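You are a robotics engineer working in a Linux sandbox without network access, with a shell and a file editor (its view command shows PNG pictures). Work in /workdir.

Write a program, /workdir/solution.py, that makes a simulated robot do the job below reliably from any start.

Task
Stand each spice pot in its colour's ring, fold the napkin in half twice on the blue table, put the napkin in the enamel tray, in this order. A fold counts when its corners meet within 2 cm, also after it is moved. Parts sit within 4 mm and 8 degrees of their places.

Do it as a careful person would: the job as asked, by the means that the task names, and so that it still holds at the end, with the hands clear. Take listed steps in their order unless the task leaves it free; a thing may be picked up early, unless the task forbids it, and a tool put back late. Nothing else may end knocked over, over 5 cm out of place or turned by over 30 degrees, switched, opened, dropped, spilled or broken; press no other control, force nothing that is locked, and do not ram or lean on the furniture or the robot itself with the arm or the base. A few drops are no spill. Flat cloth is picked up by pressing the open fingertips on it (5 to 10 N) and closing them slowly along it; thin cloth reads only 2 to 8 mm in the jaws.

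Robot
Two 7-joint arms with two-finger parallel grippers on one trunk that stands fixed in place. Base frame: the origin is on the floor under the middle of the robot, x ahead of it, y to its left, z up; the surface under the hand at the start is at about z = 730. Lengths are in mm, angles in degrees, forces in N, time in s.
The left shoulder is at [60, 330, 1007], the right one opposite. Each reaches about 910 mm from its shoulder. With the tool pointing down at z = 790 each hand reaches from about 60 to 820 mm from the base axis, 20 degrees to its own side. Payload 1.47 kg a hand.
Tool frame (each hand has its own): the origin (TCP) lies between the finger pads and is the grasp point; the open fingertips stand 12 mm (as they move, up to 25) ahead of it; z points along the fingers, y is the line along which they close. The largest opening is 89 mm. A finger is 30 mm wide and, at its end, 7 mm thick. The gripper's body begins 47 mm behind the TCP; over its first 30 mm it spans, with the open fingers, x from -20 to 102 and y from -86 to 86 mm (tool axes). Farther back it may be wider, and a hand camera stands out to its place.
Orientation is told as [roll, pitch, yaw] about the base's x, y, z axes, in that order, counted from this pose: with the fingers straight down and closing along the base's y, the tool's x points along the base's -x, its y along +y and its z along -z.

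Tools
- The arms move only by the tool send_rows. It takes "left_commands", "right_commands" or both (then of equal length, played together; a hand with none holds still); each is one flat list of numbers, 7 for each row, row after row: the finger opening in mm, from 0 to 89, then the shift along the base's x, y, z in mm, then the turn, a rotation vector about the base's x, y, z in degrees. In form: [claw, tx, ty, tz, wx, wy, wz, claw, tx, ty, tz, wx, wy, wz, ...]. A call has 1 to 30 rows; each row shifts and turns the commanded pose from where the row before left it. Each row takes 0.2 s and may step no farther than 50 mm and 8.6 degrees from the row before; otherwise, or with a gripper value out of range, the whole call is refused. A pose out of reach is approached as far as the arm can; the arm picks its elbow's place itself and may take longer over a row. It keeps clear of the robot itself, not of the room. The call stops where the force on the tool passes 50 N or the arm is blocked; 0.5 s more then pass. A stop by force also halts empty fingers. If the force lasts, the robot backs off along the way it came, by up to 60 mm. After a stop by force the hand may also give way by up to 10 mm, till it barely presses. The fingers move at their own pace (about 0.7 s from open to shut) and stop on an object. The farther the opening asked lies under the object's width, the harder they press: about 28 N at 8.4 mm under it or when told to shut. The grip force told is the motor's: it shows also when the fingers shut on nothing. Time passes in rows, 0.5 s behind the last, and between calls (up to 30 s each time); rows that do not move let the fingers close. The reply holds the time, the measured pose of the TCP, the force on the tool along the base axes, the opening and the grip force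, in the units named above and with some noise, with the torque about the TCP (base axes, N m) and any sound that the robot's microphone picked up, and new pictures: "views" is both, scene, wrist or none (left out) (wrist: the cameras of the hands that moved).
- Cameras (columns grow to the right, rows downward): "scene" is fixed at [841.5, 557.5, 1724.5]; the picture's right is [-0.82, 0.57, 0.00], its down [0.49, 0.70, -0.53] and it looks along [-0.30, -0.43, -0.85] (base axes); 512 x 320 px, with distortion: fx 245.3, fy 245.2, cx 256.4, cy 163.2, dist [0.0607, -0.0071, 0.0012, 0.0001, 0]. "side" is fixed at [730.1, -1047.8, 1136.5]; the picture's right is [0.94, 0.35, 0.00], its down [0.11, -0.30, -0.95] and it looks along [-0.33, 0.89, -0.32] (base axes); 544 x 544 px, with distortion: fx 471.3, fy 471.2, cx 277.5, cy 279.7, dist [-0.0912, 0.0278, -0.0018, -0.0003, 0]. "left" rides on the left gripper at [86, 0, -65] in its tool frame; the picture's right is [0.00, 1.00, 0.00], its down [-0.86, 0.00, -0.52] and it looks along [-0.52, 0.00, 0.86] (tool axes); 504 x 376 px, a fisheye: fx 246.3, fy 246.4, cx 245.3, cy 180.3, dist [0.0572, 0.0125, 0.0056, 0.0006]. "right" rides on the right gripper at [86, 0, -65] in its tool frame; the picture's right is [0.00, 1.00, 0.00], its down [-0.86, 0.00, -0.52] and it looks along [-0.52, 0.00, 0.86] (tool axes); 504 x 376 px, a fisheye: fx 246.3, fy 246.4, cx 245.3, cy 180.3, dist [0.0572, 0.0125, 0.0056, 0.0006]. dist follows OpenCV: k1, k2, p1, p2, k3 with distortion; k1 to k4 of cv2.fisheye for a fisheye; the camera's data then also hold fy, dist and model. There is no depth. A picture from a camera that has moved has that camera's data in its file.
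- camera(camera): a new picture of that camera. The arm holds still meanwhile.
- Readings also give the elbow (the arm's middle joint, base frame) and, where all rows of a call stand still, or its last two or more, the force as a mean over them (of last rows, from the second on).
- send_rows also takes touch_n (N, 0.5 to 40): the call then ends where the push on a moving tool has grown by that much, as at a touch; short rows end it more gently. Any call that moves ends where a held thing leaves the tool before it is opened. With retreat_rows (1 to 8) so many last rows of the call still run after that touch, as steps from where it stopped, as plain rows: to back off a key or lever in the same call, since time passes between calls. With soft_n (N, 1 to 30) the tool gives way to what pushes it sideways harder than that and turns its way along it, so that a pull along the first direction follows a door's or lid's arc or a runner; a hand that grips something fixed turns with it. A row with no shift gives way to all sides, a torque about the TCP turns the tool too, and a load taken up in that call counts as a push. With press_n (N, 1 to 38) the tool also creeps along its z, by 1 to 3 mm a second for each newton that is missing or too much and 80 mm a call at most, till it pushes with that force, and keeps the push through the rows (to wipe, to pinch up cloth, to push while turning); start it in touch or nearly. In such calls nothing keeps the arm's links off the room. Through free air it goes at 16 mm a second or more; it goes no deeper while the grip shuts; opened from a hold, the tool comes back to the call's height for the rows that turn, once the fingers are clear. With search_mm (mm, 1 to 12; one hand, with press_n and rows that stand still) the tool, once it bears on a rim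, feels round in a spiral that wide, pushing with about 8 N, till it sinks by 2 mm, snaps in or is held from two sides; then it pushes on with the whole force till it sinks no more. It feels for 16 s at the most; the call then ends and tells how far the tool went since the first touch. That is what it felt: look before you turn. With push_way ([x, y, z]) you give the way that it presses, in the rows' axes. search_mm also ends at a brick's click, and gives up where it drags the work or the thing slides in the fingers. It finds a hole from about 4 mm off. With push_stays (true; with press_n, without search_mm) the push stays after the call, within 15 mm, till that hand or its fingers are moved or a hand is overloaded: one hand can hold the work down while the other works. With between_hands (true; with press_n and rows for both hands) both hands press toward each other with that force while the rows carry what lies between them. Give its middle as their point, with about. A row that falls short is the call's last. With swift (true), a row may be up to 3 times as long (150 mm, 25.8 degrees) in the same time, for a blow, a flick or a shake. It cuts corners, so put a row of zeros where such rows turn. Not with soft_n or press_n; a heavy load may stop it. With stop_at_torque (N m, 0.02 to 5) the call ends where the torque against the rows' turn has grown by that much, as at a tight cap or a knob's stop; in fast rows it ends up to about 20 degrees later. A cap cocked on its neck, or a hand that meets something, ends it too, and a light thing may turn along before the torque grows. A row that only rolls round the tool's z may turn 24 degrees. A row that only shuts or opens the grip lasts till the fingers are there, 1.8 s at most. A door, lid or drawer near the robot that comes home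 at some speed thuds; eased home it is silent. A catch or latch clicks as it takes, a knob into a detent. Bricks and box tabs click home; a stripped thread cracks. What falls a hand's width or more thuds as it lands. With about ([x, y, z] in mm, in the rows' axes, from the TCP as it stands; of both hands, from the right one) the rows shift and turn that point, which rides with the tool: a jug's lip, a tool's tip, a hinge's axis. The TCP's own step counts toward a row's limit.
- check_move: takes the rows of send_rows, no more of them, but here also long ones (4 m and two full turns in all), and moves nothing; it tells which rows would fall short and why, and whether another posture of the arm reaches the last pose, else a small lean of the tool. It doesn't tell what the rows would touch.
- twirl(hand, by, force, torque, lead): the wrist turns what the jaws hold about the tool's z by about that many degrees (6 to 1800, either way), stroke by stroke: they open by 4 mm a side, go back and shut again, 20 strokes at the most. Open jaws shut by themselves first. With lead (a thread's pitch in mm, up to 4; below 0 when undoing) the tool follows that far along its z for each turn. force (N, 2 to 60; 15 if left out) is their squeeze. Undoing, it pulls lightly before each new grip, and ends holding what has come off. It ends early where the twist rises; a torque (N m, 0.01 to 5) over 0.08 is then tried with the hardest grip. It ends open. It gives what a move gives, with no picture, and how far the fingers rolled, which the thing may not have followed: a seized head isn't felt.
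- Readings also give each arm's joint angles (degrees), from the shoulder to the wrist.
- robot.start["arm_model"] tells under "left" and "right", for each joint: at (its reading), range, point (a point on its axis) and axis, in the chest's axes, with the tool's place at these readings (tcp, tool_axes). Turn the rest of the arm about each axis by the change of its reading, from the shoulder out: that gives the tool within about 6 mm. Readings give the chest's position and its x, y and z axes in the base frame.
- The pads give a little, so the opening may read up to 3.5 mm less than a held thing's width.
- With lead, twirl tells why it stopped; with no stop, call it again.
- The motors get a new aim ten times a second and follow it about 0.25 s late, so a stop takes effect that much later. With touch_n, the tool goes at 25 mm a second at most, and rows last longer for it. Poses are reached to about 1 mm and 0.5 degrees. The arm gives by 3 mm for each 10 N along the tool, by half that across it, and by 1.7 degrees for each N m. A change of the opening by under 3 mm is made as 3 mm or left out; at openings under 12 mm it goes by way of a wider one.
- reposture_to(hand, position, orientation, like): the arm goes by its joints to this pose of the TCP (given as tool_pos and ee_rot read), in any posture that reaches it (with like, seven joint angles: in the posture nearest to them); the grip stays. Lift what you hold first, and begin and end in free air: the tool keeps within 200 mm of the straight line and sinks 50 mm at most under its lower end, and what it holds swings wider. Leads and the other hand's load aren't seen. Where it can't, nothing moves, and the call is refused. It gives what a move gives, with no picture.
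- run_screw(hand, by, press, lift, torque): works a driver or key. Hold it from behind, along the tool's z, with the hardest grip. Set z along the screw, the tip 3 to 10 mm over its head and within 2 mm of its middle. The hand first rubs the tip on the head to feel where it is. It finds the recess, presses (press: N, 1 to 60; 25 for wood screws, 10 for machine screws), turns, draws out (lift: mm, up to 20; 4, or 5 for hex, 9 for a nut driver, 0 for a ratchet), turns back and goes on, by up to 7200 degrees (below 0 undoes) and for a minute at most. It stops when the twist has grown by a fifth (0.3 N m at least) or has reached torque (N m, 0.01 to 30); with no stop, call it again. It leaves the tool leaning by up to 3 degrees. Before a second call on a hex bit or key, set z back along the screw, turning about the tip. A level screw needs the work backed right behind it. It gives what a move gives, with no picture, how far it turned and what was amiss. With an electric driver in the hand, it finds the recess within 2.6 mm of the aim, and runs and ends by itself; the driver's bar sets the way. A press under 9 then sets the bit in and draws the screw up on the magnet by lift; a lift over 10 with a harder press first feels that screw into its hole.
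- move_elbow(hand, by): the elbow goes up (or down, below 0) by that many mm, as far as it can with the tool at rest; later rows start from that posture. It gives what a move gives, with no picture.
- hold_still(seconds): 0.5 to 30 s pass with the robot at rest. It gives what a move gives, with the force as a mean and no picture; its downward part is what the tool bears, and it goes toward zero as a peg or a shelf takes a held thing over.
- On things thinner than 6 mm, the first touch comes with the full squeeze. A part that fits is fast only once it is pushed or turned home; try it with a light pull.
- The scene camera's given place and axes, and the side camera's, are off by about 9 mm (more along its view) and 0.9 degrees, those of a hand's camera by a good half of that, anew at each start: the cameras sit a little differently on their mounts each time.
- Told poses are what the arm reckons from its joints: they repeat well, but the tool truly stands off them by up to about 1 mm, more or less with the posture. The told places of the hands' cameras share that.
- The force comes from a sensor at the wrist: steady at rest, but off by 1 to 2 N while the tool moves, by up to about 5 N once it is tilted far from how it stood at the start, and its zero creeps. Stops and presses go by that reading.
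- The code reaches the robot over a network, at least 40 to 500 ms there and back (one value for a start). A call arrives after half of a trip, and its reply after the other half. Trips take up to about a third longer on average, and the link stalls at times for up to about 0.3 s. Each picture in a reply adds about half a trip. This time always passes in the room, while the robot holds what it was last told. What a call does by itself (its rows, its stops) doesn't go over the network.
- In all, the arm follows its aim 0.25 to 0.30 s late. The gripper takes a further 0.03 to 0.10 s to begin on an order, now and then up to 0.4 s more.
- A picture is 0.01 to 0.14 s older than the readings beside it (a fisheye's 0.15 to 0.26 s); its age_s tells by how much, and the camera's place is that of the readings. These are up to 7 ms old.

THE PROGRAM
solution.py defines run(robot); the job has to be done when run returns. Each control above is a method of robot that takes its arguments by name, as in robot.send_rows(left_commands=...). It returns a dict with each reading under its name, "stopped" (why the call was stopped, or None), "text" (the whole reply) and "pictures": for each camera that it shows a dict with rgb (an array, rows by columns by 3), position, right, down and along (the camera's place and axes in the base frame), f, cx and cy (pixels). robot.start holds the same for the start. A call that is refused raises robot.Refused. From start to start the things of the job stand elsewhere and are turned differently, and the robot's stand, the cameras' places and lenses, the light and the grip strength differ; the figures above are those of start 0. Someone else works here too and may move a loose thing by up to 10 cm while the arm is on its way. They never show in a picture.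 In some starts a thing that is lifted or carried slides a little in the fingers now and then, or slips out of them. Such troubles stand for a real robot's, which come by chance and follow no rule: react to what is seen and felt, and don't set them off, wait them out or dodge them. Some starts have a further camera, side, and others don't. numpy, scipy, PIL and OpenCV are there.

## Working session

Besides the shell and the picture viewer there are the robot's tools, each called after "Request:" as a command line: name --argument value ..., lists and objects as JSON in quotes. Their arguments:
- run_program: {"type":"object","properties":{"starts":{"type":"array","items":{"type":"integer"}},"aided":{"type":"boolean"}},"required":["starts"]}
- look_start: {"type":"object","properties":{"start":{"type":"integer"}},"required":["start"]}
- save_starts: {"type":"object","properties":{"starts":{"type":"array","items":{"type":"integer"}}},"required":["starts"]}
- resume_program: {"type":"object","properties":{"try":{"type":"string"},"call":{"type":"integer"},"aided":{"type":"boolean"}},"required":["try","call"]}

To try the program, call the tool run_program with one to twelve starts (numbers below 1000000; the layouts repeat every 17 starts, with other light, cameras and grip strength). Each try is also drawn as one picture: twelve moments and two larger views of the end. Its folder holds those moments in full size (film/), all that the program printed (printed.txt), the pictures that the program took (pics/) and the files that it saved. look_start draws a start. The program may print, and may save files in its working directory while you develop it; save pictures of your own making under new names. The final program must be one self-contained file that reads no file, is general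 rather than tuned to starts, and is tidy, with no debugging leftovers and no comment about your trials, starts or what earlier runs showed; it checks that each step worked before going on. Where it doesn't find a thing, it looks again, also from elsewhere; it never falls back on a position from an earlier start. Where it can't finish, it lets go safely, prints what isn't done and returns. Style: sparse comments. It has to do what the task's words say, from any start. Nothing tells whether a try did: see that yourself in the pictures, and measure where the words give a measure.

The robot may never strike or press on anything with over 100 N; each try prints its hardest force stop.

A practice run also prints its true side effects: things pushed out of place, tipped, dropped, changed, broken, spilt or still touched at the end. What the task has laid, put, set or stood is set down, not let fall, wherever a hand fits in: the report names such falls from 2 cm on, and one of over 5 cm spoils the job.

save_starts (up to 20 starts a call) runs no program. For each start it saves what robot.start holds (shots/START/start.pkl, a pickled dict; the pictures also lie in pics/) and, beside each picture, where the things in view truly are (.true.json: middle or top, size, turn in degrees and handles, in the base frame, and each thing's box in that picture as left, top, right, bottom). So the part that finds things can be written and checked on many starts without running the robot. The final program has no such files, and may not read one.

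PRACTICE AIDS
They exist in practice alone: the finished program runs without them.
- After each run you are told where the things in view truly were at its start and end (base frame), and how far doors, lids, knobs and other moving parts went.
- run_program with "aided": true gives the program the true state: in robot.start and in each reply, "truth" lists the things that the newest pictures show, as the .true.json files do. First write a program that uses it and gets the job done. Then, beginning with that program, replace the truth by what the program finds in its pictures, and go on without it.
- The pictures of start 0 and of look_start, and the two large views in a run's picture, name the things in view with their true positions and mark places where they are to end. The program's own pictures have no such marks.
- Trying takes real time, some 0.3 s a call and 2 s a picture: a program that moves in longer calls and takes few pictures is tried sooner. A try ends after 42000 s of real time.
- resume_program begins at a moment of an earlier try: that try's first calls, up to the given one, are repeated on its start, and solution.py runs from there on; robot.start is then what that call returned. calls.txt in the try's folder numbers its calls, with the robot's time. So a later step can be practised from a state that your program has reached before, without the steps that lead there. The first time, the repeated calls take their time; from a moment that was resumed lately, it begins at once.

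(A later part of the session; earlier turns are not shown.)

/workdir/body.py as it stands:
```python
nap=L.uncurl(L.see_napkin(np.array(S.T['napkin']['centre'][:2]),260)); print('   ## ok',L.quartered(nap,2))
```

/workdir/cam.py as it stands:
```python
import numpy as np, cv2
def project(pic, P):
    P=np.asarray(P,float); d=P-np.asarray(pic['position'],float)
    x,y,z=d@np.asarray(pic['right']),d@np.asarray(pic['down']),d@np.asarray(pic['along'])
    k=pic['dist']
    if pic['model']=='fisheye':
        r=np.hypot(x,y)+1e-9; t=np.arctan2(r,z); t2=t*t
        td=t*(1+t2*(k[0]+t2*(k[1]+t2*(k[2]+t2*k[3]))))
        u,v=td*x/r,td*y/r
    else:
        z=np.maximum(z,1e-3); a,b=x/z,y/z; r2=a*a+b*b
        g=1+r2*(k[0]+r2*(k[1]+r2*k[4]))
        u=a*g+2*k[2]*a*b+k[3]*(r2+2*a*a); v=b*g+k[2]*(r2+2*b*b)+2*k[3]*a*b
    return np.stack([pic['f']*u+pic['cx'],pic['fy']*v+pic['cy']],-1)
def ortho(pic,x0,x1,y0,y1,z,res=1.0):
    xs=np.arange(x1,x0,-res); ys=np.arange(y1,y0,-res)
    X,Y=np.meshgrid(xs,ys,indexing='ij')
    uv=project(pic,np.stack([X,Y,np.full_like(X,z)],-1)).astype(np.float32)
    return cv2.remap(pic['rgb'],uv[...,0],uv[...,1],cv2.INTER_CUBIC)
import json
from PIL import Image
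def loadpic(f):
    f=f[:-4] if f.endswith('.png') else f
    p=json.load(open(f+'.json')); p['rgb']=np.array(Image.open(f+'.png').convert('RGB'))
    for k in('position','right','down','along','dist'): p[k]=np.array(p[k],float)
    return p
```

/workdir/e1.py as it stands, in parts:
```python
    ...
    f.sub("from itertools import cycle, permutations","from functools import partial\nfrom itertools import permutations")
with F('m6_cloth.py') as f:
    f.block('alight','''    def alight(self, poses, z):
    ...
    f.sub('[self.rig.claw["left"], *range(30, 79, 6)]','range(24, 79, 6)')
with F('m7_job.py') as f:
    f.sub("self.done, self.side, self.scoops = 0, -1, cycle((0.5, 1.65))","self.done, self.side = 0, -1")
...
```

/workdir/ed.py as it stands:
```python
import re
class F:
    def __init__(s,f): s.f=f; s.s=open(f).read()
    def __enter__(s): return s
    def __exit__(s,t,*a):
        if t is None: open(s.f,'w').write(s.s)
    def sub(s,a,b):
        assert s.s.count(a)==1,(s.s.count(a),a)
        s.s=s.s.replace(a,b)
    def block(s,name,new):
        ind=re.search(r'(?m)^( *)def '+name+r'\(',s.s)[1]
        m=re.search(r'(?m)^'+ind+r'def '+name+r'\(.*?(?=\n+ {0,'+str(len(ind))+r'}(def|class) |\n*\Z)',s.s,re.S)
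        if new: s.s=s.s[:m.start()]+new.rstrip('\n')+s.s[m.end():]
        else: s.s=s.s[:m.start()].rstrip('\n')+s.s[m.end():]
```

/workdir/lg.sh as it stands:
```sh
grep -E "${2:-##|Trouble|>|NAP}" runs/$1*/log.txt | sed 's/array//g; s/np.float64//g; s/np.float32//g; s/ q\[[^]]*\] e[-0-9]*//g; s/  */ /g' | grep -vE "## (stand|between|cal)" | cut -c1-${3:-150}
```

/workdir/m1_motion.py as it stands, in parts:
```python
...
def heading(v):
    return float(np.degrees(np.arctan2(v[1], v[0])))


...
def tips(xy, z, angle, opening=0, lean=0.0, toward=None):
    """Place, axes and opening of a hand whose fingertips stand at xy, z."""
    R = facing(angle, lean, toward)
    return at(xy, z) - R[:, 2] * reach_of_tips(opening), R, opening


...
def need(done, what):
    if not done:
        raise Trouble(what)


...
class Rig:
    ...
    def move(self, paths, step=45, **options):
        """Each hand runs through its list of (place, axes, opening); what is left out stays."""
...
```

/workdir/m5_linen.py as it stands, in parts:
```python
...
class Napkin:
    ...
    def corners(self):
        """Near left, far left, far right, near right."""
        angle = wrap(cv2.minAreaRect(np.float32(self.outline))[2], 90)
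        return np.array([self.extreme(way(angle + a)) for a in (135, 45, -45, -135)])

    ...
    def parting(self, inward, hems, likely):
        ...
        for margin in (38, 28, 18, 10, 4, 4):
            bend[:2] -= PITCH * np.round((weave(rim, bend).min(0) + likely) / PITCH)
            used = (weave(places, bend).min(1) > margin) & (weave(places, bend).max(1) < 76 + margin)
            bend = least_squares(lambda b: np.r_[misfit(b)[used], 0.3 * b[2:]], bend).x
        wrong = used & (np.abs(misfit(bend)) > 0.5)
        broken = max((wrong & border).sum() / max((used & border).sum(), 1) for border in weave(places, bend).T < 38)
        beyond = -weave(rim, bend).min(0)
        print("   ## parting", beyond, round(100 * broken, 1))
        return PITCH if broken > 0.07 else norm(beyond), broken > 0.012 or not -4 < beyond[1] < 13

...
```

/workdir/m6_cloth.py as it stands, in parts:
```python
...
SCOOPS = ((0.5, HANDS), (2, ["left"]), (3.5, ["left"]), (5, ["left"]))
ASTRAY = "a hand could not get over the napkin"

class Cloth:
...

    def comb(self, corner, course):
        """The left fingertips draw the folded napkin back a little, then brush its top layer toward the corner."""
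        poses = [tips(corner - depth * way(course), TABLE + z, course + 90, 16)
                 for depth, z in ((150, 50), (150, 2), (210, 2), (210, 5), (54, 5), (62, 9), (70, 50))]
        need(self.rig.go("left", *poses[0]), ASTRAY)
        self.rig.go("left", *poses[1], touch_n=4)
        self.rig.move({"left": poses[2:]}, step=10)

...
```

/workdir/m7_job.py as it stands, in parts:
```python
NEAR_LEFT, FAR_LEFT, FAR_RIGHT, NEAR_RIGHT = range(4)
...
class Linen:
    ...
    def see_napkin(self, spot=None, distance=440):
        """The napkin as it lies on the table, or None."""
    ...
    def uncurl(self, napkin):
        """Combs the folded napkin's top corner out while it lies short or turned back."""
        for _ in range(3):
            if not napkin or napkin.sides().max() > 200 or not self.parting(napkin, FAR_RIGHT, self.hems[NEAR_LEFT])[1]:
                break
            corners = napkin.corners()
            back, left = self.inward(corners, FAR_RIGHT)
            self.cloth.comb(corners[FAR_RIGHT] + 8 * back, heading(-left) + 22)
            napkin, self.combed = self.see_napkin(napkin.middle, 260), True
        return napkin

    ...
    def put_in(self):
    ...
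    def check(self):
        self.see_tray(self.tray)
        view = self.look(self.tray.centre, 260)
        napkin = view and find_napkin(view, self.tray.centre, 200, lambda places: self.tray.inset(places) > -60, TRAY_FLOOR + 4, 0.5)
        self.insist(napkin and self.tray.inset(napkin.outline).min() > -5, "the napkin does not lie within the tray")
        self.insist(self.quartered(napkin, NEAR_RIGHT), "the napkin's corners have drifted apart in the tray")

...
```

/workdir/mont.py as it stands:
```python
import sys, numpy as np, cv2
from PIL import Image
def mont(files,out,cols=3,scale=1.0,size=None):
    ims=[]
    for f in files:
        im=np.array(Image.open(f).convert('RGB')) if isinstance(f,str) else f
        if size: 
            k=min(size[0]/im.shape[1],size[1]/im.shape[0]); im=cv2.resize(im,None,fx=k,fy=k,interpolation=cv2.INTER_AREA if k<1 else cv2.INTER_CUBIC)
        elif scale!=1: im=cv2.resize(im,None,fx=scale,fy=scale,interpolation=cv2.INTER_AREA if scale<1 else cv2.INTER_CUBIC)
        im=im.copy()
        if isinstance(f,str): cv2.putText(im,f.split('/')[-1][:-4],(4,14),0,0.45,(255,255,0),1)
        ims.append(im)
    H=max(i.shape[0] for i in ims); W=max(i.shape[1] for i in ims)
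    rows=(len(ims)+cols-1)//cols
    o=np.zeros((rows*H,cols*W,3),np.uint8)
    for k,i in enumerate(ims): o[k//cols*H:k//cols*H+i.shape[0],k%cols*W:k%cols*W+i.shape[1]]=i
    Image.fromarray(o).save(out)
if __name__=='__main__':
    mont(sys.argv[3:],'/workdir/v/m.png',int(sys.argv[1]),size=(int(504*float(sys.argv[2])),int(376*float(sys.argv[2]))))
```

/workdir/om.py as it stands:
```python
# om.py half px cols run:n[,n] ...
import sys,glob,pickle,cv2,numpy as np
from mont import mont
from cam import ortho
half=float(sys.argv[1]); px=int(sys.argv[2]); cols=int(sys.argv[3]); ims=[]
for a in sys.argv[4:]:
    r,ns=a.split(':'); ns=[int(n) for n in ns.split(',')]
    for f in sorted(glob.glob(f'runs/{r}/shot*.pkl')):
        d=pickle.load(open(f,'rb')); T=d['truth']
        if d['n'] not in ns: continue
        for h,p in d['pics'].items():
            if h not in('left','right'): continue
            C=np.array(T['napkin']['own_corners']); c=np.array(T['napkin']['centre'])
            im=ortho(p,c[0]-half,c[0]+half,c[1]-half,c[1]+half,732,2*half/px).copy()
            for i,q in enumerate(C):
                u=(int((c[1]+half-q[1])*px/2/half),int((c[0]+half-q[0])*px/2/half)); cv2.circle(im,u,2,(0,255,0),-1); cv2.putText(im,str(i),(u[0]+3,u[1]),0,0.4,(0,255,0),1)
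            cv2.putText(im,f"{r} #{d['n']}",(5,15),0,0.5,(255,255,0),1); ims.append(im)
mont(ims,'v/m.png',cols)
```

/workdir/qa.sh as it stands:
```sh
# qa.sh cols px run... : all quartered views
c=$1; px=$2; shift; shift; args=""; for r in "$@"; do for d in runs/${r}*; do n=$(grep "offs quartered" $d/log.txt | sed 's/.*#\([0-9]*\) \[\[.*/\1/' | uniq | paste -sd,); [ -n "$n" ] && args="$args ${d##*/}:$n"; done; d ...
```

Request:
resume_program --try "146_start2012" --call 306 --aided true

```text
start 2012: the program ran to its end; ended at 596 s after 35 calls; force stops 0; side effects: none; picture: runs/160_start2012/film.png
truly, at the start (base frame, mm): spice stand middle [494.0, -321.0, 743.0], turned 5.0 degrees; salt pot middle [272.0, -456.0, 758.0], turned -80.0 degrees; pepper pot middle [495.0, -532.0, 758.0], turned 64.0 degrees; chilli pot middle [408.0, -513.0, 758.0], turned 58.0 degrees; turmeric pot middle [505.0, -459.0, 758.0], turned 19.0 degrees; coriander pot middle [735.0, -555.0, 758.0], turned 35.0 degrees; cumin pot middle [642.0, -549.0, 758.0], turned -63.0 degrees; ginger pot middle [464.0, -597.0, 758.0], turned 33.0 degrees; cloves pot middle [565.0, -655.0, 758.0], turned 108.0 degrees; napkin middle [565.0, 315.0, 749.0], its own corners [[544.0, 436.0, 735.0], [416.0, 271.0, 735.0], [561.0, 183.0, 735.0], [699.0, 355.0, 735.0]], 39% lying open; blue table top [640.0, -55.0, 730.0], turned -90.0 degrees; linen tray top [566.0, 313.0, 734.0], turned -121.0 degrees; enamel tray middle [566.0, 313.0, 742.0], turned -121.0 degrees; yellow t-shirt middle [730.0, -47.0, 763.0], its own corners (two of the hem, then the upper outer ends) [[677.0, -126.0, 732.0], [657.0, 49.0, 735.0], [725.0, 20.0, 731.0], [733.0, -69.0, 731.0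]], the middle of its top edge [747.0, 17.0, 732.0], 18% lying open
truly, at the end (base frame, mm): spice stand middle [494.0, -321.0, 743.0], turned 5.0 degrees; salt pot middle [548.0, -317.0, 770.0], turned -134.0 degrees; pepper pot middle [524.0, -276.0, 770.0], turned 55.0 degrees; chilli pot middle [477.0, -271.0, 770.0], turned 103.0 degrees; turmeric pot middle [444.0, -304.0, 770.0], turned 105.0 degrees; coriander pot middle [447.0, -350.0, 770.0], turned -5.0 degrees; cumin pot middle [486.0, -375.0, 770.0], turned -51.0 degrees; ginger pot middle [531.0, -361.0, 770.0], turned 110.0 degrees; cloves pot middle [494.0, -321.0, 770.0], turned 172.0 degrees; napkin middle [362.0, -90.0, 734.0], its own corners [[408.0, -178.0, 739.0], [392.0, -196.0, 732.0], [381.0, -199.0, 732.0], [384.0, -192.0, 731.0]], 27% lying open; blue table top [640.0, -55.0, 730.0], turned -90.0 degrees; linen tray top [344.0, 385.0, 734.0], turned 180.0 degrees
```

Request:
resume_program --try "146_start2012" --call 306 --aided true

```text
start 2012: the program ran to its end; ended at 593 s after 35 calls; force stops 0; side effects: none; picture: runs/161_start2012/film.png
truly, at the start (base frame, mm): spice stand middle [494.0, -321.0, 743.0], turned 5.0 degrees; salt pot middle [272.0, -456.0, 758.0], turned -80.0 degrees; pepper pot middle [495.0, -532.0, 758.0], turned 64.0 degrees; chilli pot middle [408.0, -513.0, 758.0], turned 58.0 degrees; turmeric pot middle [505.0, -459.0, 758.0], turned 19.0 degrees; coriander pot middle [735.0, -555.0, 758.0], turned 35.0 degrees; cumin pot middle [642.0, -549.0, 758.0], turned -63.0 degrees; ginger pot middle [464.0, -597.0, 758.0], turned 33.0 degrees; cloves pot middle [565.0, -655.0, 758.0], turned 108.0 degrees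; napkin middle [565.0, 315.0, 749.0], its own corners [[544.0, 436.0, 735.0], [416.0, 271.0, 735.0], [561.0, 183.0, 735.0], [699.0, 355.0, 735.0]], 39% lying open; blue table top [640.0, -55.0, 730.0], turned -90.0 degrees; linen tray top [566.0, 313.0, 734.0], turned -121.0 degrees; enamel tray middle [566.0, 313.0, 742.0], turned -121.0 degrees; yellow t-shirt middle [730.0, -47.0, 763.0], its own corners (two of the hem, then the upper outer ends) [[677.0, -126.0, 732.0], [657.0, 49.0, 735.0], [725.0, 20.0, 731.0], [733.0, -69.0, 731.0]], the middle of its top edge [747.0, 17.0, 732.0], 18% lying open
truly, at the end (base frame, mm): spice stand middle [494.0, -321.0, 743.0], turned 5.0 degrees; salt pot middle [548.0, -317.0, 770.0], turned -134.0 degrees; pepper pot middle [524.0, -276.0, 770.0], turned 55.0 degrees; chilli pot middle [477.0, -271.0, 770.0], turned 103.0 degrees; turmeric pot middle [444.0, -304.0, 770.0], turned 105.0 degrees; coriander pot middle [447.0, -350.0, 770.0], turned -5.0 degrees; cumin pot middle [486.0, -375.0, 770.0], turned -51.0 degrees; ginger pot middle [531.0, -361.0, 770.0], turned 110.0 degrees; cloves pot middle [494.0, -321.0, 770.0], turned 172.0 degrees; napkin middle [418.0, -138.0, 736.0], its own corners [[393.0, -243.0, 738.0], [376.0, -233.0, 732.0], [366.0, -227.0, 732.0], [372.0, -224.0, 731.0]], 25% lying open; blue table top [640.0, -55.0, 730.0], turned -90.0 degrees; linen tray top [344.0, 385.0, 734.0], turned 180.0 degrees; yellow t-shirt middle [730.0, -47.0, 763.0], its own corners (two of the hem, then the upper outer ends) [[677.0, -126.0, 732.0], [657.0, 50.0, 735.0], [725.0, 20.0, 731.0], [733.0, -69.0, 731.0]], the middle of its top edge [747.0, 17.0, 732.0], 18% lying open
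```

```bash
cd /workdir; for r in 160 161; do ./lg.sh $r "offs|NAP|variant|parting|Error|ok|Troub|napkin|>" 190; done; python3 om.py 125 375 3 160_start2012:11,19,27 161_start2012:11,19,27
```

```text
 ## variant {'run': '146_start2012'}
 ## napkin ((0.25), np.True_, [[255, 6], [434, 40], [454, -120], [286, -154]])
 NAP #3 [[394, -23, 740], [454, -105, 732], [454, -120, 732], [451, -113, 731]] 0.26 765.0 d [101, 15, 7, 106, 114, 8]
 ## parting [-7.1 15.8] 9.2
 ## napkin ((0.25), np.True_, [[284, 55], [459, 10], [415, -142], [248, -108]])
 NAP #11 [[417, -118, 741], [423, -131, 732], [416, -141, 732], [416, -135, 731]] 0.26 754.0 d [16, 12, 6, 19, 24, 8]
 ## parting [ 2.7 -8.6] 3.9
 ## napkin ((0.26), np.False_, [[323, 7], [462, -86], [364, -227], [233, -134]])
 NAP #23 [[392, -199, 739], [374, -219, 732], [363, -226, 732], [366, -220, 731]] 0.27 751.0 d [27, 13, 6, 34, 40, 8]
 ## parting [-4.7 10.1] 2.1
 ## napkin ((0.26), np.False_, [[331, 31], [474, -59], [389, -198], [238, -106]])
 NAP #35 [[408, -178, 739], [392, -196, 732], [381, -199, 732], [384, -192, 731]] 0.27 750.0 d [25, 11, 7, 28, 34, 9]
 ## parting [ 0. -2.9] 6.6
 ## offs quartered #35 [[24, 14, 8], [8, -4, 1], [-3, -7, 1]] max 35
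 ## ok True
 ## variant {'run': '146_start2012'}
 ## napkin ((0.25), np.True_, [[255, 5], [434, 39], [454, -121], [286, -155]])
 NAP #3 [[394, -23, 740], [454, -105, 732], [454, -120, 732], [451, -113, 731]] 0.26 765.0 d [101, 15, 7, 106, 114, 8]
 ## parting [-6.6 16.3] 8.8
 ## napkin ((0.25), np.False_, [[330, 48], [482, -41], [399, -178], [248, -97]])
 NAP #15 [[410, -151, 742], [409, -169, 732], [399, -177, 732], [401, -170, 731]] 0.26 754.0 d [20, 12, 7, 23, 29, 8]
 ## parting [-0.3 -7.9] 8.4
 ## napkin ((0.24), np.True_, [[246, -61], [361, 7], [476, -115], [358, -216]])
 NAP #23 [[364, -204, 739], [357, -200, 732], [346, -198, 732], [351, -194, 731]] 0.24 778.0 d [10, 11, 6, 18, 20, 8]
 ## parting [-6.3 5.2] 1.3
 ## napkin ((0.25), np.True_, [[319, -65], [453, -34], [522, -191], [383, -251]])
 NAP #35 [[393, -243, 738], [376, -233, 732], [366, -227, 732], [372, -224, 731]] 0.25 763.0 d [20, 11, 6, 29, 31, 9]
 ## offs quartered #35 [[21, -19, 7], [4, -9, 1], [-6, -3, 1]] max 32
 ## ok False
```

View /workdir/v/m.png

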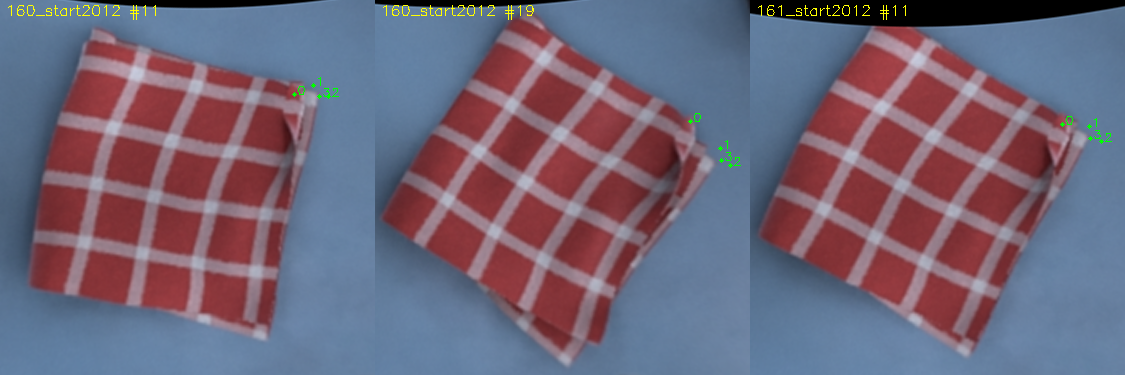

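```bash
cd /workdir && python3 - <<'E'
from ed import *
with F('m6_cloth.py') as f:
    f.sub('''poses = [tips(corner - depth * way(course), TABLE + z, course + 90, 16)
                 for depth, z in ((150, 50), (150, 2), (210, 2), (210, 5), (54, 5), (62, 9), (70, 50))]''',
    '''poses = [tips(corner - depth * way(course), TABLE + z, course + 90, width) for depth, z, width in COMB]''')
    f.sub('''ASTRAY =''','''COMB = ((145, 50, 0), (145, 2, 0), (200, 2, 0), (200, 7, 0), (43, 6, 0), (43, 15, 0), (43, 18, 30), (43, 20, 30), (43, 50, 30))
ASTRAY =''')
with F('m5_linen.py') as f:
    f.sub("beyond[1] < 13","beyond[1] < 18")
with F('m7_job.py') as f:
    f.sub('''turned back."""
        for _ in range(3):''','''turned back."""
        for _ in range(2):''')
E
```

```text
(no output)
```

Request:
resume_program --try "146_start2012" --call 306 --aided true

```text
start 2012: the program ran to its end; ended at 572 s after 21 calls; force stops 0; side effects: none; picture: runs/162_start2012/film.png
truly, at the start (base frame, mm): spice stand middle [494.0, -321.0, 743.0], turned 5.0 degrees; salt pot middle [272.0, -456.0, 758.0], turned -80.0 degrees; pepper pot middle [495.0, -532.0, 758.0], turned 64.0 degrees; chilli pot middle [408.0, -513.0, 758.0], turned 58.0 degrees; turmeric pot middle [505.0, -459.0, 758.0], turned 19.0 degrees; coriander pot middle [735.0, -555.0, 758.0], turned 35.0 degrees; cumin pot middle [642.0, -549.0, 758.0], turned -63.0 degrees; ginger pot middle [464.0, -597.0, 758.0], turned 33.0 degrees; cloves pot middle [565.0, -655.0, 758.0], turned 108.0 degrees; napkin middle [565.0, 315.0, 749.0], its own corners [[544.0, 436.0, 735.0], [416.0, 271.0, 735.0], [561.0, 183.0, 735.0], [699.0, 355.0, 735.0]], 39% lying open; blue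 table top [640.0, -55.0, 730.0], turned -90.0 degrees; linen tray top [566.0, 313.0, 734.0], turned -121.0 degrees; enamel tray middle [566.0, 313.0, 742.0], turned -121.0 degrees; yellow t-shirt middle [730.0, -47.0, 763.0], its own corners (two of the hem, then the upper outer ends) [[677.0, -126.0, 732.0], [657.0, 49.0, 735.0], [725.0, 20.0, 731.0], [733.0, -69.0, 731.0]], the middle of its top edge [747.0, 17.0, 732.0], 18% lying open
truly, at the end (base frame, mm): spice stand middle [494.0, -321.0, 743.0], turned 5.0 degrees; salt pot middle [548.0, -317.0, 770.0], turned -134.0 degrees; pepper pot middle [524.0, -276.0, 770.0], turned 55.0 degrees; chilli pot middle [477.0, -271.0, 770.0], turned 103.0 degrees; turmeric pot middle [444.0, -304.0, 770.0], turned 105.0 degrees; coriander pot middle [447.0, -350.0, 770.0], turned -5.0 degrees; cumin pot middle [486.0, -375.0, 770.0], turned -51.0 degrees; ginger pot middle [531.0, -361.0, 770.0], turned 110.0 degrees; cloves pot middle [494.0, -321.0, 770.0], turned 172.0 degrees; napkin middle [375.0, -14.0, 734.0], its own corners [[454.0, -75.0, 738.0], [466.0, -73.0, 731.0], [453.0, -88.0, 732.0], [452.0, -81.0, 731.0]], 26% lying open; blue table top [640.0, -55.0, 730.0], turned -90.0 degrees; linen tray top [344.0, 385.0, 734.0], turned 180.0 degrees; yellow t-shirt middle [730.0, -47.0, 763.0], its own corners (two of the hem, then the upper outer ends) [[677.0, -126.0, 732.0], [657.0, 50.0, 735.0], [725.0, 20.0, 731.0], [733.0, -69.0, 731.0]], the middle of its top edge [747.0, 17.0, 732.0], 18% lying open
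```

Request:
resume_program --try "146_start2012" --call 306 --aided true

```text
start 2012: the program ran to its end; ended at 571 s after 21 calls; force stops 0; side effects: none; picture: runs/163_start2012/film.png
truly, at the start (base frame, mm): spice stand middle [494.0, -321.0, 743.0], turned 5.0 degrees; salt pot middle [272.0, -456.0, 758.0], turned -80.0 degrees; pepper pot middle [495.0, -532.0, 758.0], turned 64.0 degrees; chilli pot middle [408.0, -513.0, 758.0], turned 58.0 degrees; turmeric pot middle [505.0, -459.0, 758.0], turned 19.0 degrees; coriander pot middle [735.0, -555.0, 758.0], turned 35.0 degrees; cumin pot middle [642.0, -549.0, 758.0], turned -63.0 degrees; ginger pot middle [464.0, -597.0, 758.0], turned 33.0 degrees; cloves pot middle [565.0, -655.0, 758.0], turned 108.0 degrees; napkin middle [565.0, 315.0, 749.0], its own corners [[544.0, 436.0, 735.0], [416.0, 271.0, 735.0], [561.0, 183.0, 735.0], [699.0, 355.0, 735.0]], 39% lying open; blue table top [640.0, -55.0, 730.0], turned -90.0 degrees; linen tray top [566.0, 313.0, 734.0], turned -121.0 degrees; enamel tray middle [566.0, 313.0, 742.0], turned -121.0 degrees; yellow t-shirt middle [730.0, -47.0, 763.0], its own corners (two of the hem, then the upper outer ends) [[677.0, -126.0, 732.0], [657.0, 49.0, 735.0], [725.0, 20.0, 731.0], [733.0, -69.0, 731.0]], the middle of its top edge [747.0, 17.0, 732.0], 18% lying open
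truly, at the end (base frame, mm): spice stand middle [494.0, -321.0, 743.0], turned 5.0 degrees; salt pot middle [548.0, -317.0, 770.0], turned -134.0 degrees; pepper pot middle [524.0, -276.0, 770.0], turned 55.0 degrees; chilli pot middle [477.0, -271.0, 770.0], turned 103.0 degrees; turmeric pot middle [444.0, -304.0, 770.0], turned 105.0 degrees; coriander pot middle [447.0, -350.0, 770.0], turned -5.0 degrees; cumin pot middle [486.0, -375.0, 770.0], turned -51.0 degrees; ginger pot middle [531.0, -361.0, 770.0], turned 110.0 degrees; cloves pot middle [494.0, -321.0, 770.0], turned 172.0 degrees; napkin middle [377.0, -43.0, 737.0], its own corners [[467.0, -127.0, 737.0], [477.0, -82.0, 731.0], [446.0, -101.0, 731.0], [445.0, -94.0, 731.0]], 28% lying open; blue table top [640.0, -55.0, 730.0], turned -90.0 degrees; linen tray top [344.0, 385.0, 734.0], turned 180.0 degrees; yellow t-shirt middle [730.0, -47.0, 763.0], its own corners (two of the hem, then the upper outer ends) [[677.0, -126.0, 732.0], [657.0, 50.0, 735.0], [725.0, 20.0, 731.0], [733.0, -69.0, 731.0]], the middle of its top edge [747.0, 17.0, 732.0], 18% lying open
```

```bash
cd /workdir; for r in 162 163; do ./lg.sh $r "offs|NAP|variant|parting|Error|ok|Troub|napkin|>" 190; done; python3 om.py 125 375 4 162_start2012:11,19,27 163_start2012:11,19,27
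```

```text
 ## variant {'run': '146_start2012'}
 ## napkin ((0.25), np.True_, [[255, 5], [434, 39], [454, -121], [286, -154]])
 NAP #3 [[394, -23, 740], [454, -105, 732], [454, -120, 732], [451, -113, 731]] 0.26 765.0 d [101, 15, 7, 106, 114, 8]
 ## parting [-7.1 16.4] 9.4
 ## napkin ((0.26), np.True_, [[278, 33], [459, 50], [465, -110], [295, -130]])
 NAP #13 [[454, -89, 740], [470, -96, 733], [464, -110, 732], [462, -103, 731]] 0.26 755.0 d [18, 15, 7, 18, 24, 10]
 ## parting [-5.6 -7.1] 3.3
 ## napkin ((0.26), np.True_, [[281, 71], [458, 67], [457, -90], [281, -94]])
 NAP #21 [[454, -75, 738], [466, -73, 731], [453, -88, 732], [452, -81, 731]] 0.26 754.0 d [14, 19, 7, 9, 14, 16]
 ## parting [-1. -8.6] 3.1
 ## offs quartered #21 [[2, 6, 7], [14, 8, 0], [1, -7, 1]] max 20
 ## ok True
 ## variant {'run': '146_start2012'}
 ## napkin ((0.25), np.True_, [[255, 5], [434, 39], [454, -121], [286, -154]])
 NAP #3 [[394, -23, 740], [454, -105, 732], [454, -120, 732], [451, -113, 731]] 0.26 765.0 d [101, 15, 7, 106, 114, 8]
 ## parting [-7.1 16.4] 9.4
 ## napkin ((0.25), np.True_, [[271, 40], [451, 48], [450, -114], [279, -127]])
 NAP #11 [[448, -92, 738], [454, -100, 732], [450, -114, 732], [448, -107, 731]] 0.26 756.0 d [11, 14, 7, 16, 22, 9]
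 ## parting [ 0. -8.4] 0.9
 ## napkin ((0.28), np.True_, [[282, 32], [460, 32], [470, -142], [275, -96]])
 NAP #21 [[467, -127, 737], [477, -82, 731], [446, -101, 731], [445, -94, 731]] 0.28 761.0 d [46, 36, 7, 40, 33, 34]
 ## offs quartered #21 [[22, -33, 6], [32, 12, 0], [1, -7, 0]] max 46
 ## ok False
```

View /workdir/v/m.png

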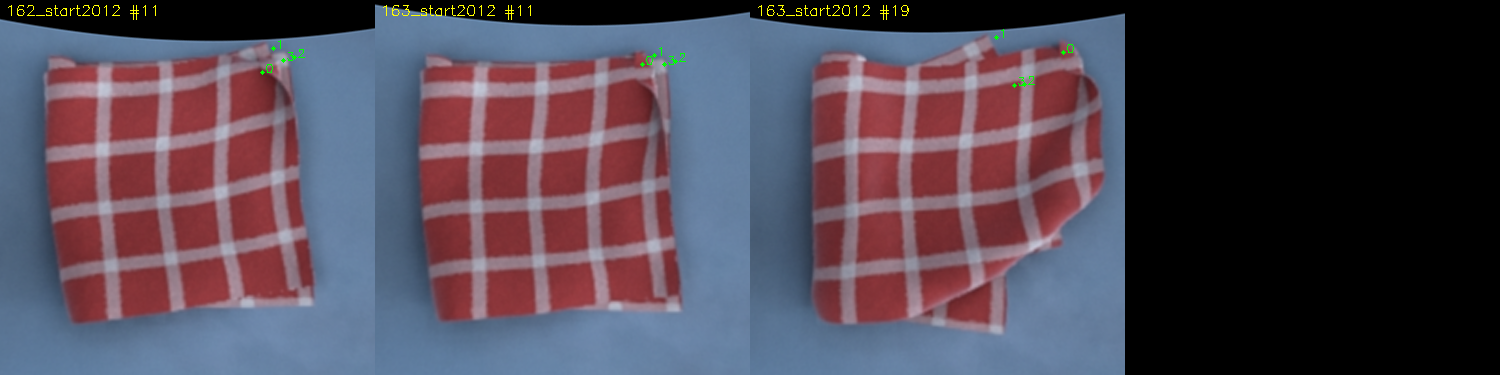

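```bash
cd /workdir && python3 - <<'E'
from ed import *
with F('m6_cloth.py') as f:
    f.sub('''COMB = ((145, 50, 0), (145, 2, 0), (200, 2, 0), (200, 7, 0), (43, 6, 0), (43, 15, 0), (43, 18, 30), (43, 20, 30), (43, 50, 30))
''','')
    f.block('comb','''    def comb(self, corner, course):
        """The left fingertips brush the folded napkin's top layer along `course`, as far as the corner."""
        stops = ((145, 50, 0), (145, 7, 0), (7, 6, 0), (7, 15, 0), (7, 18, 30), (7, 20, 30), (7, 50, 30))
        poses = [tips(corner - depth * way(course), TABLE + z, course + 90, width) for depth, z, width in stops]
        need(self.rig.go("left", *poses[0]), ASTRAY)
        self.rig.move({"left": poses[1:]}, step=10)
''')
E
```

```text
(no output)
```

Request:
resume_program --try "146_start2012" --call 306 --aided true

```text
start 2012: the program ran to its end; ended at 566 s after 19 calls; force stops 0; side effects: none; picture: runs/164_start2012/film.png
truly, at the start (base frame, mm): spice stand middle [494.0, -321.0, 743.0], turned 5.0 degrees; salt pot middle [272.0, -456.0, 758.0], turned -80.0 degrees; pepper pot middle [495.0, -532.0, 758.0], turned 64.0 degrees; chilli pot middle [408.0, -513.0, 758.0], turned 58.0 degrees; turmeric pot middle [505.0, -459.0, 758.0], turned 19.0 degrees; coriander pot middle [735.0, -555.0, 758.0], turned 35.0 degrees; cumin pot middle [642.0, -549.0, 758.0], turned -63.0 degrees; ginger pot middle [464.0, -597.0, 758.0], turned 33.0 degrees; cloves pot middle [565.0, -655.0, 758.0], turned 108.0 degrees; napkin middle [565.0, 315.0, 749.0], its own corners [[544.0, 436.0, 735.0], [416.0, 271.0, 735.0], [561.0, 183.0, 735.0], [699.0, 355.0, 735.0]], 39% lying open; blue table top [640.0, -55.0, 730.0], turned -90.0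 degrees; linen tray top [566.0, 313.0, 734.0], turned -121.0 degrees; enamel tray middle [566.0, 313.0, 742.0], turned -121.0 degrees; yellow t-shirt middle [730.0, -47.0, 763.0], its own corners (two of the hem, then the upper outer ends) [[677.0, -126.0, 732.0], [657.0, 49.0, 735.0], [725.0, 20.0, 731.0], [733.0, -69.0, 731.0]], the middle of its top edge [747.0, 17.0, 732.0], 18% lying open
truly, at the end (base frame, mm): spice stand middle [494.0, -321.0, 743.0], turned 5.0 degrees; salt pot middle [548.0, -317.0, 770.0], turned -134.0 degrees; pepper pot middle [524.0, -276.0, 770.0], turned 55.0 degrees; chilli pot middle [477.0, -271.0, 770.0], turned 103.0 degrees; turmeric pot middle [444.0, -304.0, 770.0], turned 105.0 degrees; coriander pot middle [447.0, -350.0, 770.0], turned -5.0 degrees; cumin pot middle [486.0, -375.0, 770.0], turned -51.0 degrees; ginger pot middle [531.0, -361.0, 770.0], turned 110.0 degrees; cloves pot middle [494.0, -321.0, 770.0], turned 172.0 degrees; napkin middle [405.0, -108.0, 734.0], its own corners [[470.0, -181.0, 739.0], [479.0, -185.0, 732.0], [470.0, -197.0, 731.0], [470.0, -190.0, 731.0]], 26% lying open; blue table top [640.0, -55.0, 730.0], turned -90.0 degrees; linen tray top [344.0, 385.0, 734.0], turned 180.0 degrees; yellow t-shirt middle [730.0, -47.0, 763.0], its own corners (two of the hem, then the upper outer ends) [[677.0, -126.0, 732.0], [657.0, 50.0, 735.0], [725.0, 20.0, 731.0], [733.0, -69.0, 731.0]], the middle of its top edge [747.0, 17.0, 732.0], 18% lying open
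```

Request:
resume_program --try "146_start2012" --call 306 --aided true

```text
start 2012: the program ran to its end; ended at 567 s after 21 calls; force stops 0; side effects: none; picture: runs/165_start2012/film.png
truly, at the start (base frame, mm): spice stand middle [494.0, -321.0, 743.0], turned 5.0 degrees; salt pot middle [272.0, -456.0, 758.0], turned -80.0 degrees; pepper pot middle [495.0, -532.0, 758.0], turned 64.0 degrees; chilli pot middle [408.0, -513.0, 758.0], turned 58.0 degrees; turmeric pot middle [505.0, -459.0, 758.0], turned 19.0 degrees; coriander pot middle [735.0, -555.0, 758.0], turned 35.0 degrees; cumin pot middle [642.0, -549.0, 758.0], turned -63.0 degrees; ginger pot middle [464.0, -597.0, 758.0], turned 33.0 degrees; cloves pot middle [565.0, -655.0, 758.0], turned 108.0 degrees; napkin middle [565.0, 315.0, 749.0], its own corners [[544.0, 436.0, 735.0], [416.0, 271.0, 735.0], [561.0, 183.0, 735.0], [699.0, 355.0, 735.0]], 39% lying open; blue table top [640.0, -55.0, 730.0], turned -90.0 degrees; linen tray top [566.0, 313.0, 734.0], turned -121.0 degrees; enamel tray middle [566.0, 313.0, 742.0], turned -121.0 degrees; yellow t-shirt middle [730.0, -47.0, 763.0], its own corners (two of the hem, then the upper outer ends) [[677.0, -126.0, 732.0], [657.0, 49.0, 735.0], [725.0, 20.0, 731.0], [733.0, -69.0, 731.0]], the middle of its top edge [747.0, 17.0, 732.0], 18% lying open
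truly, at the end (base frame, mm): spice stand middle [494.0, -321.0, 743.0], turned 5.0 degrees; salt pot middle [548.0, -317.0, 770.0], turned -134.0 degrees; pepper pot middle [524.0, -276.0, 770.0], turned 55.0 degrees; chilli pot middle [477.0, -271.0, 770.0], turned 103.0 degrees; turmeric pot middle [444.0, -304.0, 770.0], turned 105.0 degrees; coriander pot middle [447.0, -350.0, 770.0], turned -5.0 degrees; cumin pot middle [486.0, -375.0, 770.0], turned -51.0 degrees; ginger pot middle [531.0, -361.0, 770.0], turned 110.0 degrees; cloves pot middle [494.0, -321.0, 770.0], turned 172.0 degrees; napkin middle [404.0, -108.0, 734.0], its own corners [[472.0, -184.0, 739.0], [476.0, -187.0, 732.0], [466.0, -199.0, 731.0], [466.0, -192.0, 731.0]], 26% lying open; blue table top [640.0, -55.0, 730.0], turned -90.0 degrees; linen tray top [344.0, 385.0, 734.0], turned 180.0 degrees; yellow t-shirt middle [730.0, -47.0, 763.0], its own corners (two of the hem, then the upper outer ends) [[677.0, -126.0, 732.0], [657.0, 50.0, 735.0], [725.0, 20.0, 731.0], [733.0, -69.0, 731.0]], the middle of its top edge [747.0, 17.0, 732.0], 18% lying open
```

```bash
cd /workdir; for r in 164 165; do ./lg.sh $r "offs|NAP|variant|parting|Error|ok|Troub|napkin|>" 190; done; python3 om.py 125 375 4 164_start2012:10,17,19,21 165_start2012:10,17,19,21
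```

```text
 ## variant {'run': '146_start2012'}
 ## napkin ((0.25), np.True_, [[255, 5], [434, 39], [454, -121], [286, -154]])
 NAP #3 [[394, -23, 740], [454, -105, 732], [454, -120, 732], [451, -113, 731]] 0.26 765.0 d [101, 15, 7, 106, 114, 8]
 ## parting [-7.3 15.8] 9.6
 ## napkin ((0.25), np.True_, [[316, -7], [497, -28], [471, -184], [301, -170]])
 NAP #12 [[464, -150, 748], [477, -169, 732], [471, -183, 732], [471, -176, 731]] 0.26 756.0 d [28, 15, 7, 31, 37, 9]
 ## parting [ 2.6 -6.8] 8.9
 ## napkin ((0.25), np.True_, [[331, -10], [506, -48], [471, -198], [301, -173]])
 NAP #19 [[470, -181, 739], [479, -185, 732], [470, -197, 731], [470, -190, 731]] 0.26 756.0 d [12, 15, 7, 12, 17, 10]
 ## parting [ 0.9 -12.3] 1.4
 ## offs quartered #19 [[0, 9, 8], [9, 5, 1], [0, -7, 0]] max 18
 ## ok True
 ## variant {'run': '146_start2012'}
 ## napkin ((0.25), np.True_, [[255, 6], [434, 40], [454, -121], [286, -154]])
 NAP #3 [[394, -23, 740], [454, -105, 732], [454, -120, 732], [451, -113, 731]] 0.26 765.0 d [101, 15, 7, 106, 114, 8]
 ## parting [-7.1 16.3] 8.4
 ## napkin ((0.25), np.True_, [[314, -3], [495, -24], [468, -181], [297, -167]])
 NAP #12 [[465, -155, 742], [474, -166, 732], [467, -180, 732], [467, -173, 731]] 0.26 755.0 d [17, 15, 7, 21, 27, 9]
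 ## parting [-0.3 -6.3] 3.7
 ## napkin ((0.25), np.True_, [[331, -8], [507, -50], [472, -198], [297, -169]])
 NAP #21 [[472, -184, 739], [476, -187, 732], [466, -199, 731], [466, -192, 731]] 0.26 754.0 d [8, 15, 7, 12, 18, 11]
 ## parting [ 0.4 -15.6] 0.8
 ## offs quartered #21 [[6, 8, 8], [10, 5, 1], [0, -7, 0]] max 18
 ## ok True
```

View /workdir/v/m.png

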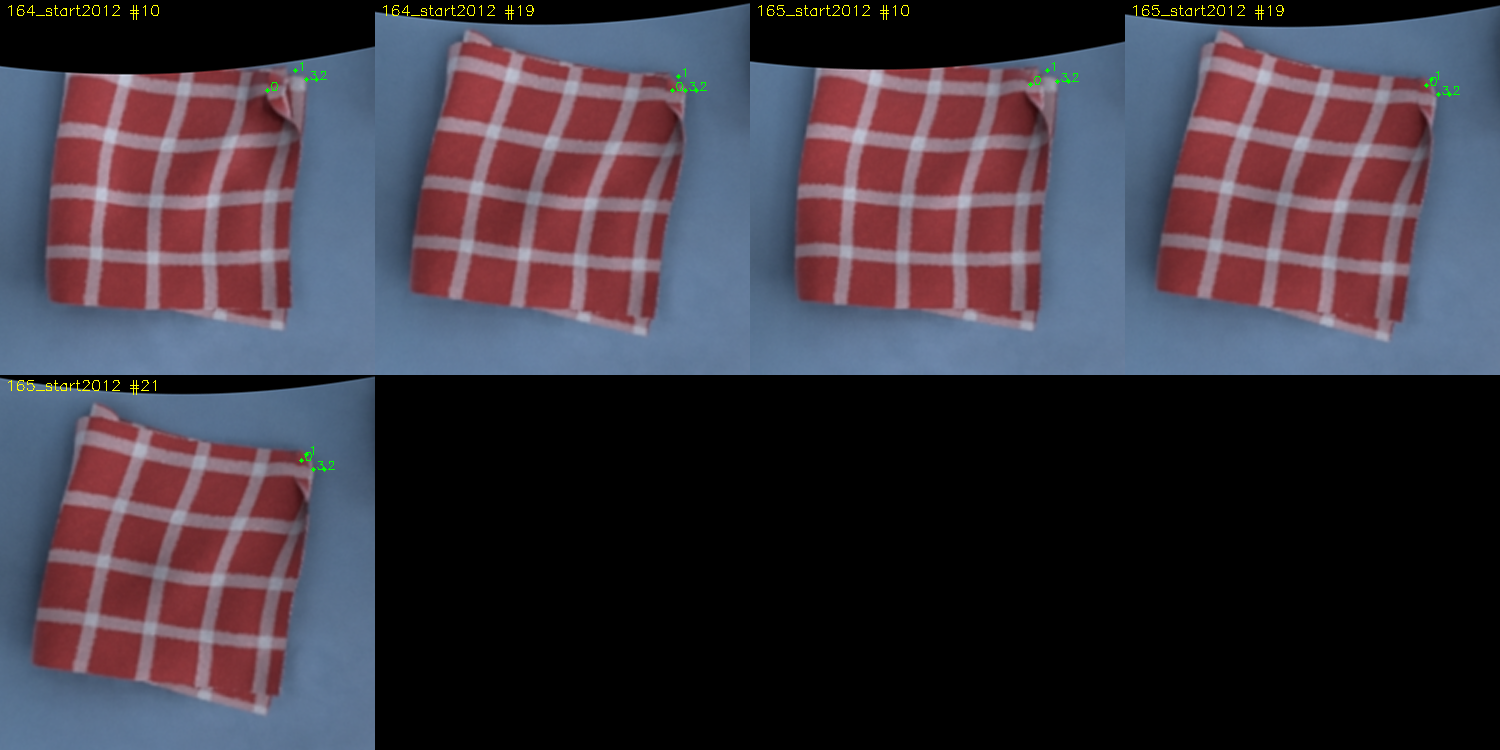

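```bash
cd /workdir && python3 - <<'E'
from ed import *
with F('m6_cloth.py') as f:
    f.block('comb','''    def comb(self, corner, course, room):
        """The left fingertips draw the folded napkin back by `room`, then brush its top layer along `course` to the corner."""
        stops = ((145 - room, 50, 0), (145 - room, 2, 0), (145, 2, 0), (145, 7, 0), (7, 6, 0), (7, 15, 0), (7, 26, 30), (7, 50, 30))
        poses = [tips(corner - (room + depth) * way(course), TABLE + z, course + 90, width) for depth, z, width in stops]
        need(self.rig.go("left", *poses[0]), ASTRAY)
        self.rig.go("left", *poses[1], touch_n=4)
        self.rig.move({"left": poses[2:]}, step=10)
''')
with F('m7_job.py') as f:
    f.sub('''turned back."""
        for _ in range(2):''','''turned back."""
        for room in (55, 0, 0):''')
    f.sub("heading(-left) + 22)","heading(-left) + 22, room)")
    f.sub("self.see_napkin(napkin.middle, 260), True","self.see_napkin(napkin.middle - 15 * back, 260), True")
E
cat >> body.py <<'E'
L.tip=nap.corners()[NEAR_LEFT]; L.edge=205; L.put_in(); L.check()
E
```

```text
(no output)
```

Request:
resume_program --try "146_start2012" --call 306 --aided true

```text
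start 2012: the program ran to its end; ended at 650 s after 59 calls; force stops 0; side effects: none; picture: runs/166_start2012/film.png
truly, at the start (base frame, mm): spice stand middle [494.0, -321.0, 743.0], turned 5.0 degrees; salt pot middle [272.0, -456.0, 758.0], turned -80.0 degrees; pepper pot middle [495.0, -532.0, 758.0], turned 64.0 degrees; chilli pot middle [408.0, -513.0, 758.0], turned 58.0 degrees; turmeric pot middle [505.0, -459.0, 758.0], turned 19.0 degrees; coriander pot middle [735.0, -555.0, 758.0], turned 35.0 degrees; cumin pot middle [642.0, -549.0, 758.0], turned -63.0 degrees; ginger pot middle [464.0, -597.0, 758.0], turned 33.0 degrees; cloves pot middle [565.0, -655.0, 758.0], turned 108.0 degrees; napkin middle [565.0, 315.0, 749.0], its own corners [[544.0, 436.0, 735.0], [416.0, 271.0, 735.0], [561.0, 183.0, 735.0], [699.0, 355.0, 735.0]], 39% lying open; blue table top [640.0, -55.0, 730.0], turned -90.0 degrees; linen tray top [566.0, 313.0, 734.0], turned -121.0 degrees; enamel tray middle [566.0, 313.0, 742.0], turned -121.0 degrees; yellow t-shirt middle [730.0, -47.0, 763.0], its own corners (two of the hem, then the upper outer ends) [[677.0, -126.0, 732.0], [657.0, 49.0, 735.0], [725.0, 20.0, 731.0], [733.0, -69.0, 731.0]], the middle of its top edge [747.0, 17.0, 732.0], 18% lying open
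truly, at the end (base frame, mm): spice stand middle [494.0, -321.0, 743.0], turned 5.0 degrees; salt pot middle [548.0, -317.0, 770.0], turned -134.0 degrees; pepper pot middle [524.0, -276.0, 770.0], turned 55.0 degrees; chilli pot middle [477.0, -271.0, 770.0], turned 103.0 degrees; turmeric pot middle [444.0, -304.0, 770.0], turned 105.0 degrees; coriander pot middle [447.0, -350.0, 770.0], turned -5.0 degrees; cumin pot middle [486.0, -375.0, 770.0], turned -51.0 degrees; ginger pot middle [531.0, -361.0, 770.0], turned 110.0 degrees; cloves pot middle [494.0, -321.0, 770.0], turned 172.0 degrees; napkin middle [505.0, 270.0, 743.0], its own corners [[450.0, 190.0, 740.0], [427.0, 197.0, 735.0], [415.0, 210.0, 736.0], [418.0, 200.0, 735.0]], 22% lying open; blue table top [640.0, -55.0, 730.0], turned -90.0 degrees; linen tray top [497.0, 262.0, 734.0], turned -169.0 degrees; enamel tray middle [497.0, 262.0, 742.0], turned -169.0 degrees; yellow t-shirt middle [730.0, -47.0, 763.0], its own corners (two of the hem, then the upper outer ends) [[677.0, -126.0, 732.0], [657.0, 50.0, 735.0], [725.0, 20.0, 731.0], [733.0, -69.0, 731.0]], the middle of its top edge [747.0, 17.0, 732.0], 18% lying open
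```

```bash
cd /workdir; for r in 166; do ./lg.sh $r "offs|NAP|variant|parting|Error|ok|Troub|napkin|>" 190; done; ./qa.sh 4 375 166
```

```text
 ## variant {'run': '146_start2012'}
 ## napkin ((0.25), np.True_, [[255, 6], [434, 40], [454, -121], [286, -154]])
 NAP #3 [[394, -23, 740], [454, -105, 732], [454, -120, 732], [451, -113, 731]] 0.26 765.0 d [101, 15, 7, 106, 114, 8]
 ## parting [-7. 16.1] 8.2
 ## napkin ((0.26), np.True_, [[248, 44], [426, 66], [446, -88], [270, -120]])
 NAP #11 [[445, -71, 737], [449, -80, 731], [440, -95, 732], [438, -89, 731]] 0.26 750.0 d [11, 17, 6, 20, 25, 14]
 ## parting [ 0.1 -4.9] 2.0
 ## napkin ((0.26), np.True_, [[328, 40], [493, -17], [452, -167], [272, -112]])
 NAP #21 [[454, -153, 736], [450, -157, 731], [434, -165, 732], [436, -158, 731]] 0.26 759.0 d [7, 17, 7, 19, 23, 14]
 ## parting [ -0.4 -12.8] 1.2
 ## napkin ((0.26), np.True_, [[345, 32], [503, -43], [448, -187], [273, -110]])
 NAP #29 [[451, -173, 736], [446, -173, 731], [428, -180, 732], [431, -173, 731]] 0.27 762.0 d [7, 19, 7, 20, 24, 15]
 ## offs quartered #29 [[20, 0, 5], [15, 0, 0], [-3, -7, 1]] max 24
 ## ok False
 ## parting [ 7.7 -0.4] 5.9
 ## offs quartered #59 [[32, -10, 5], [9, -3, 0], [-3, 10, 1]] max 41
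```

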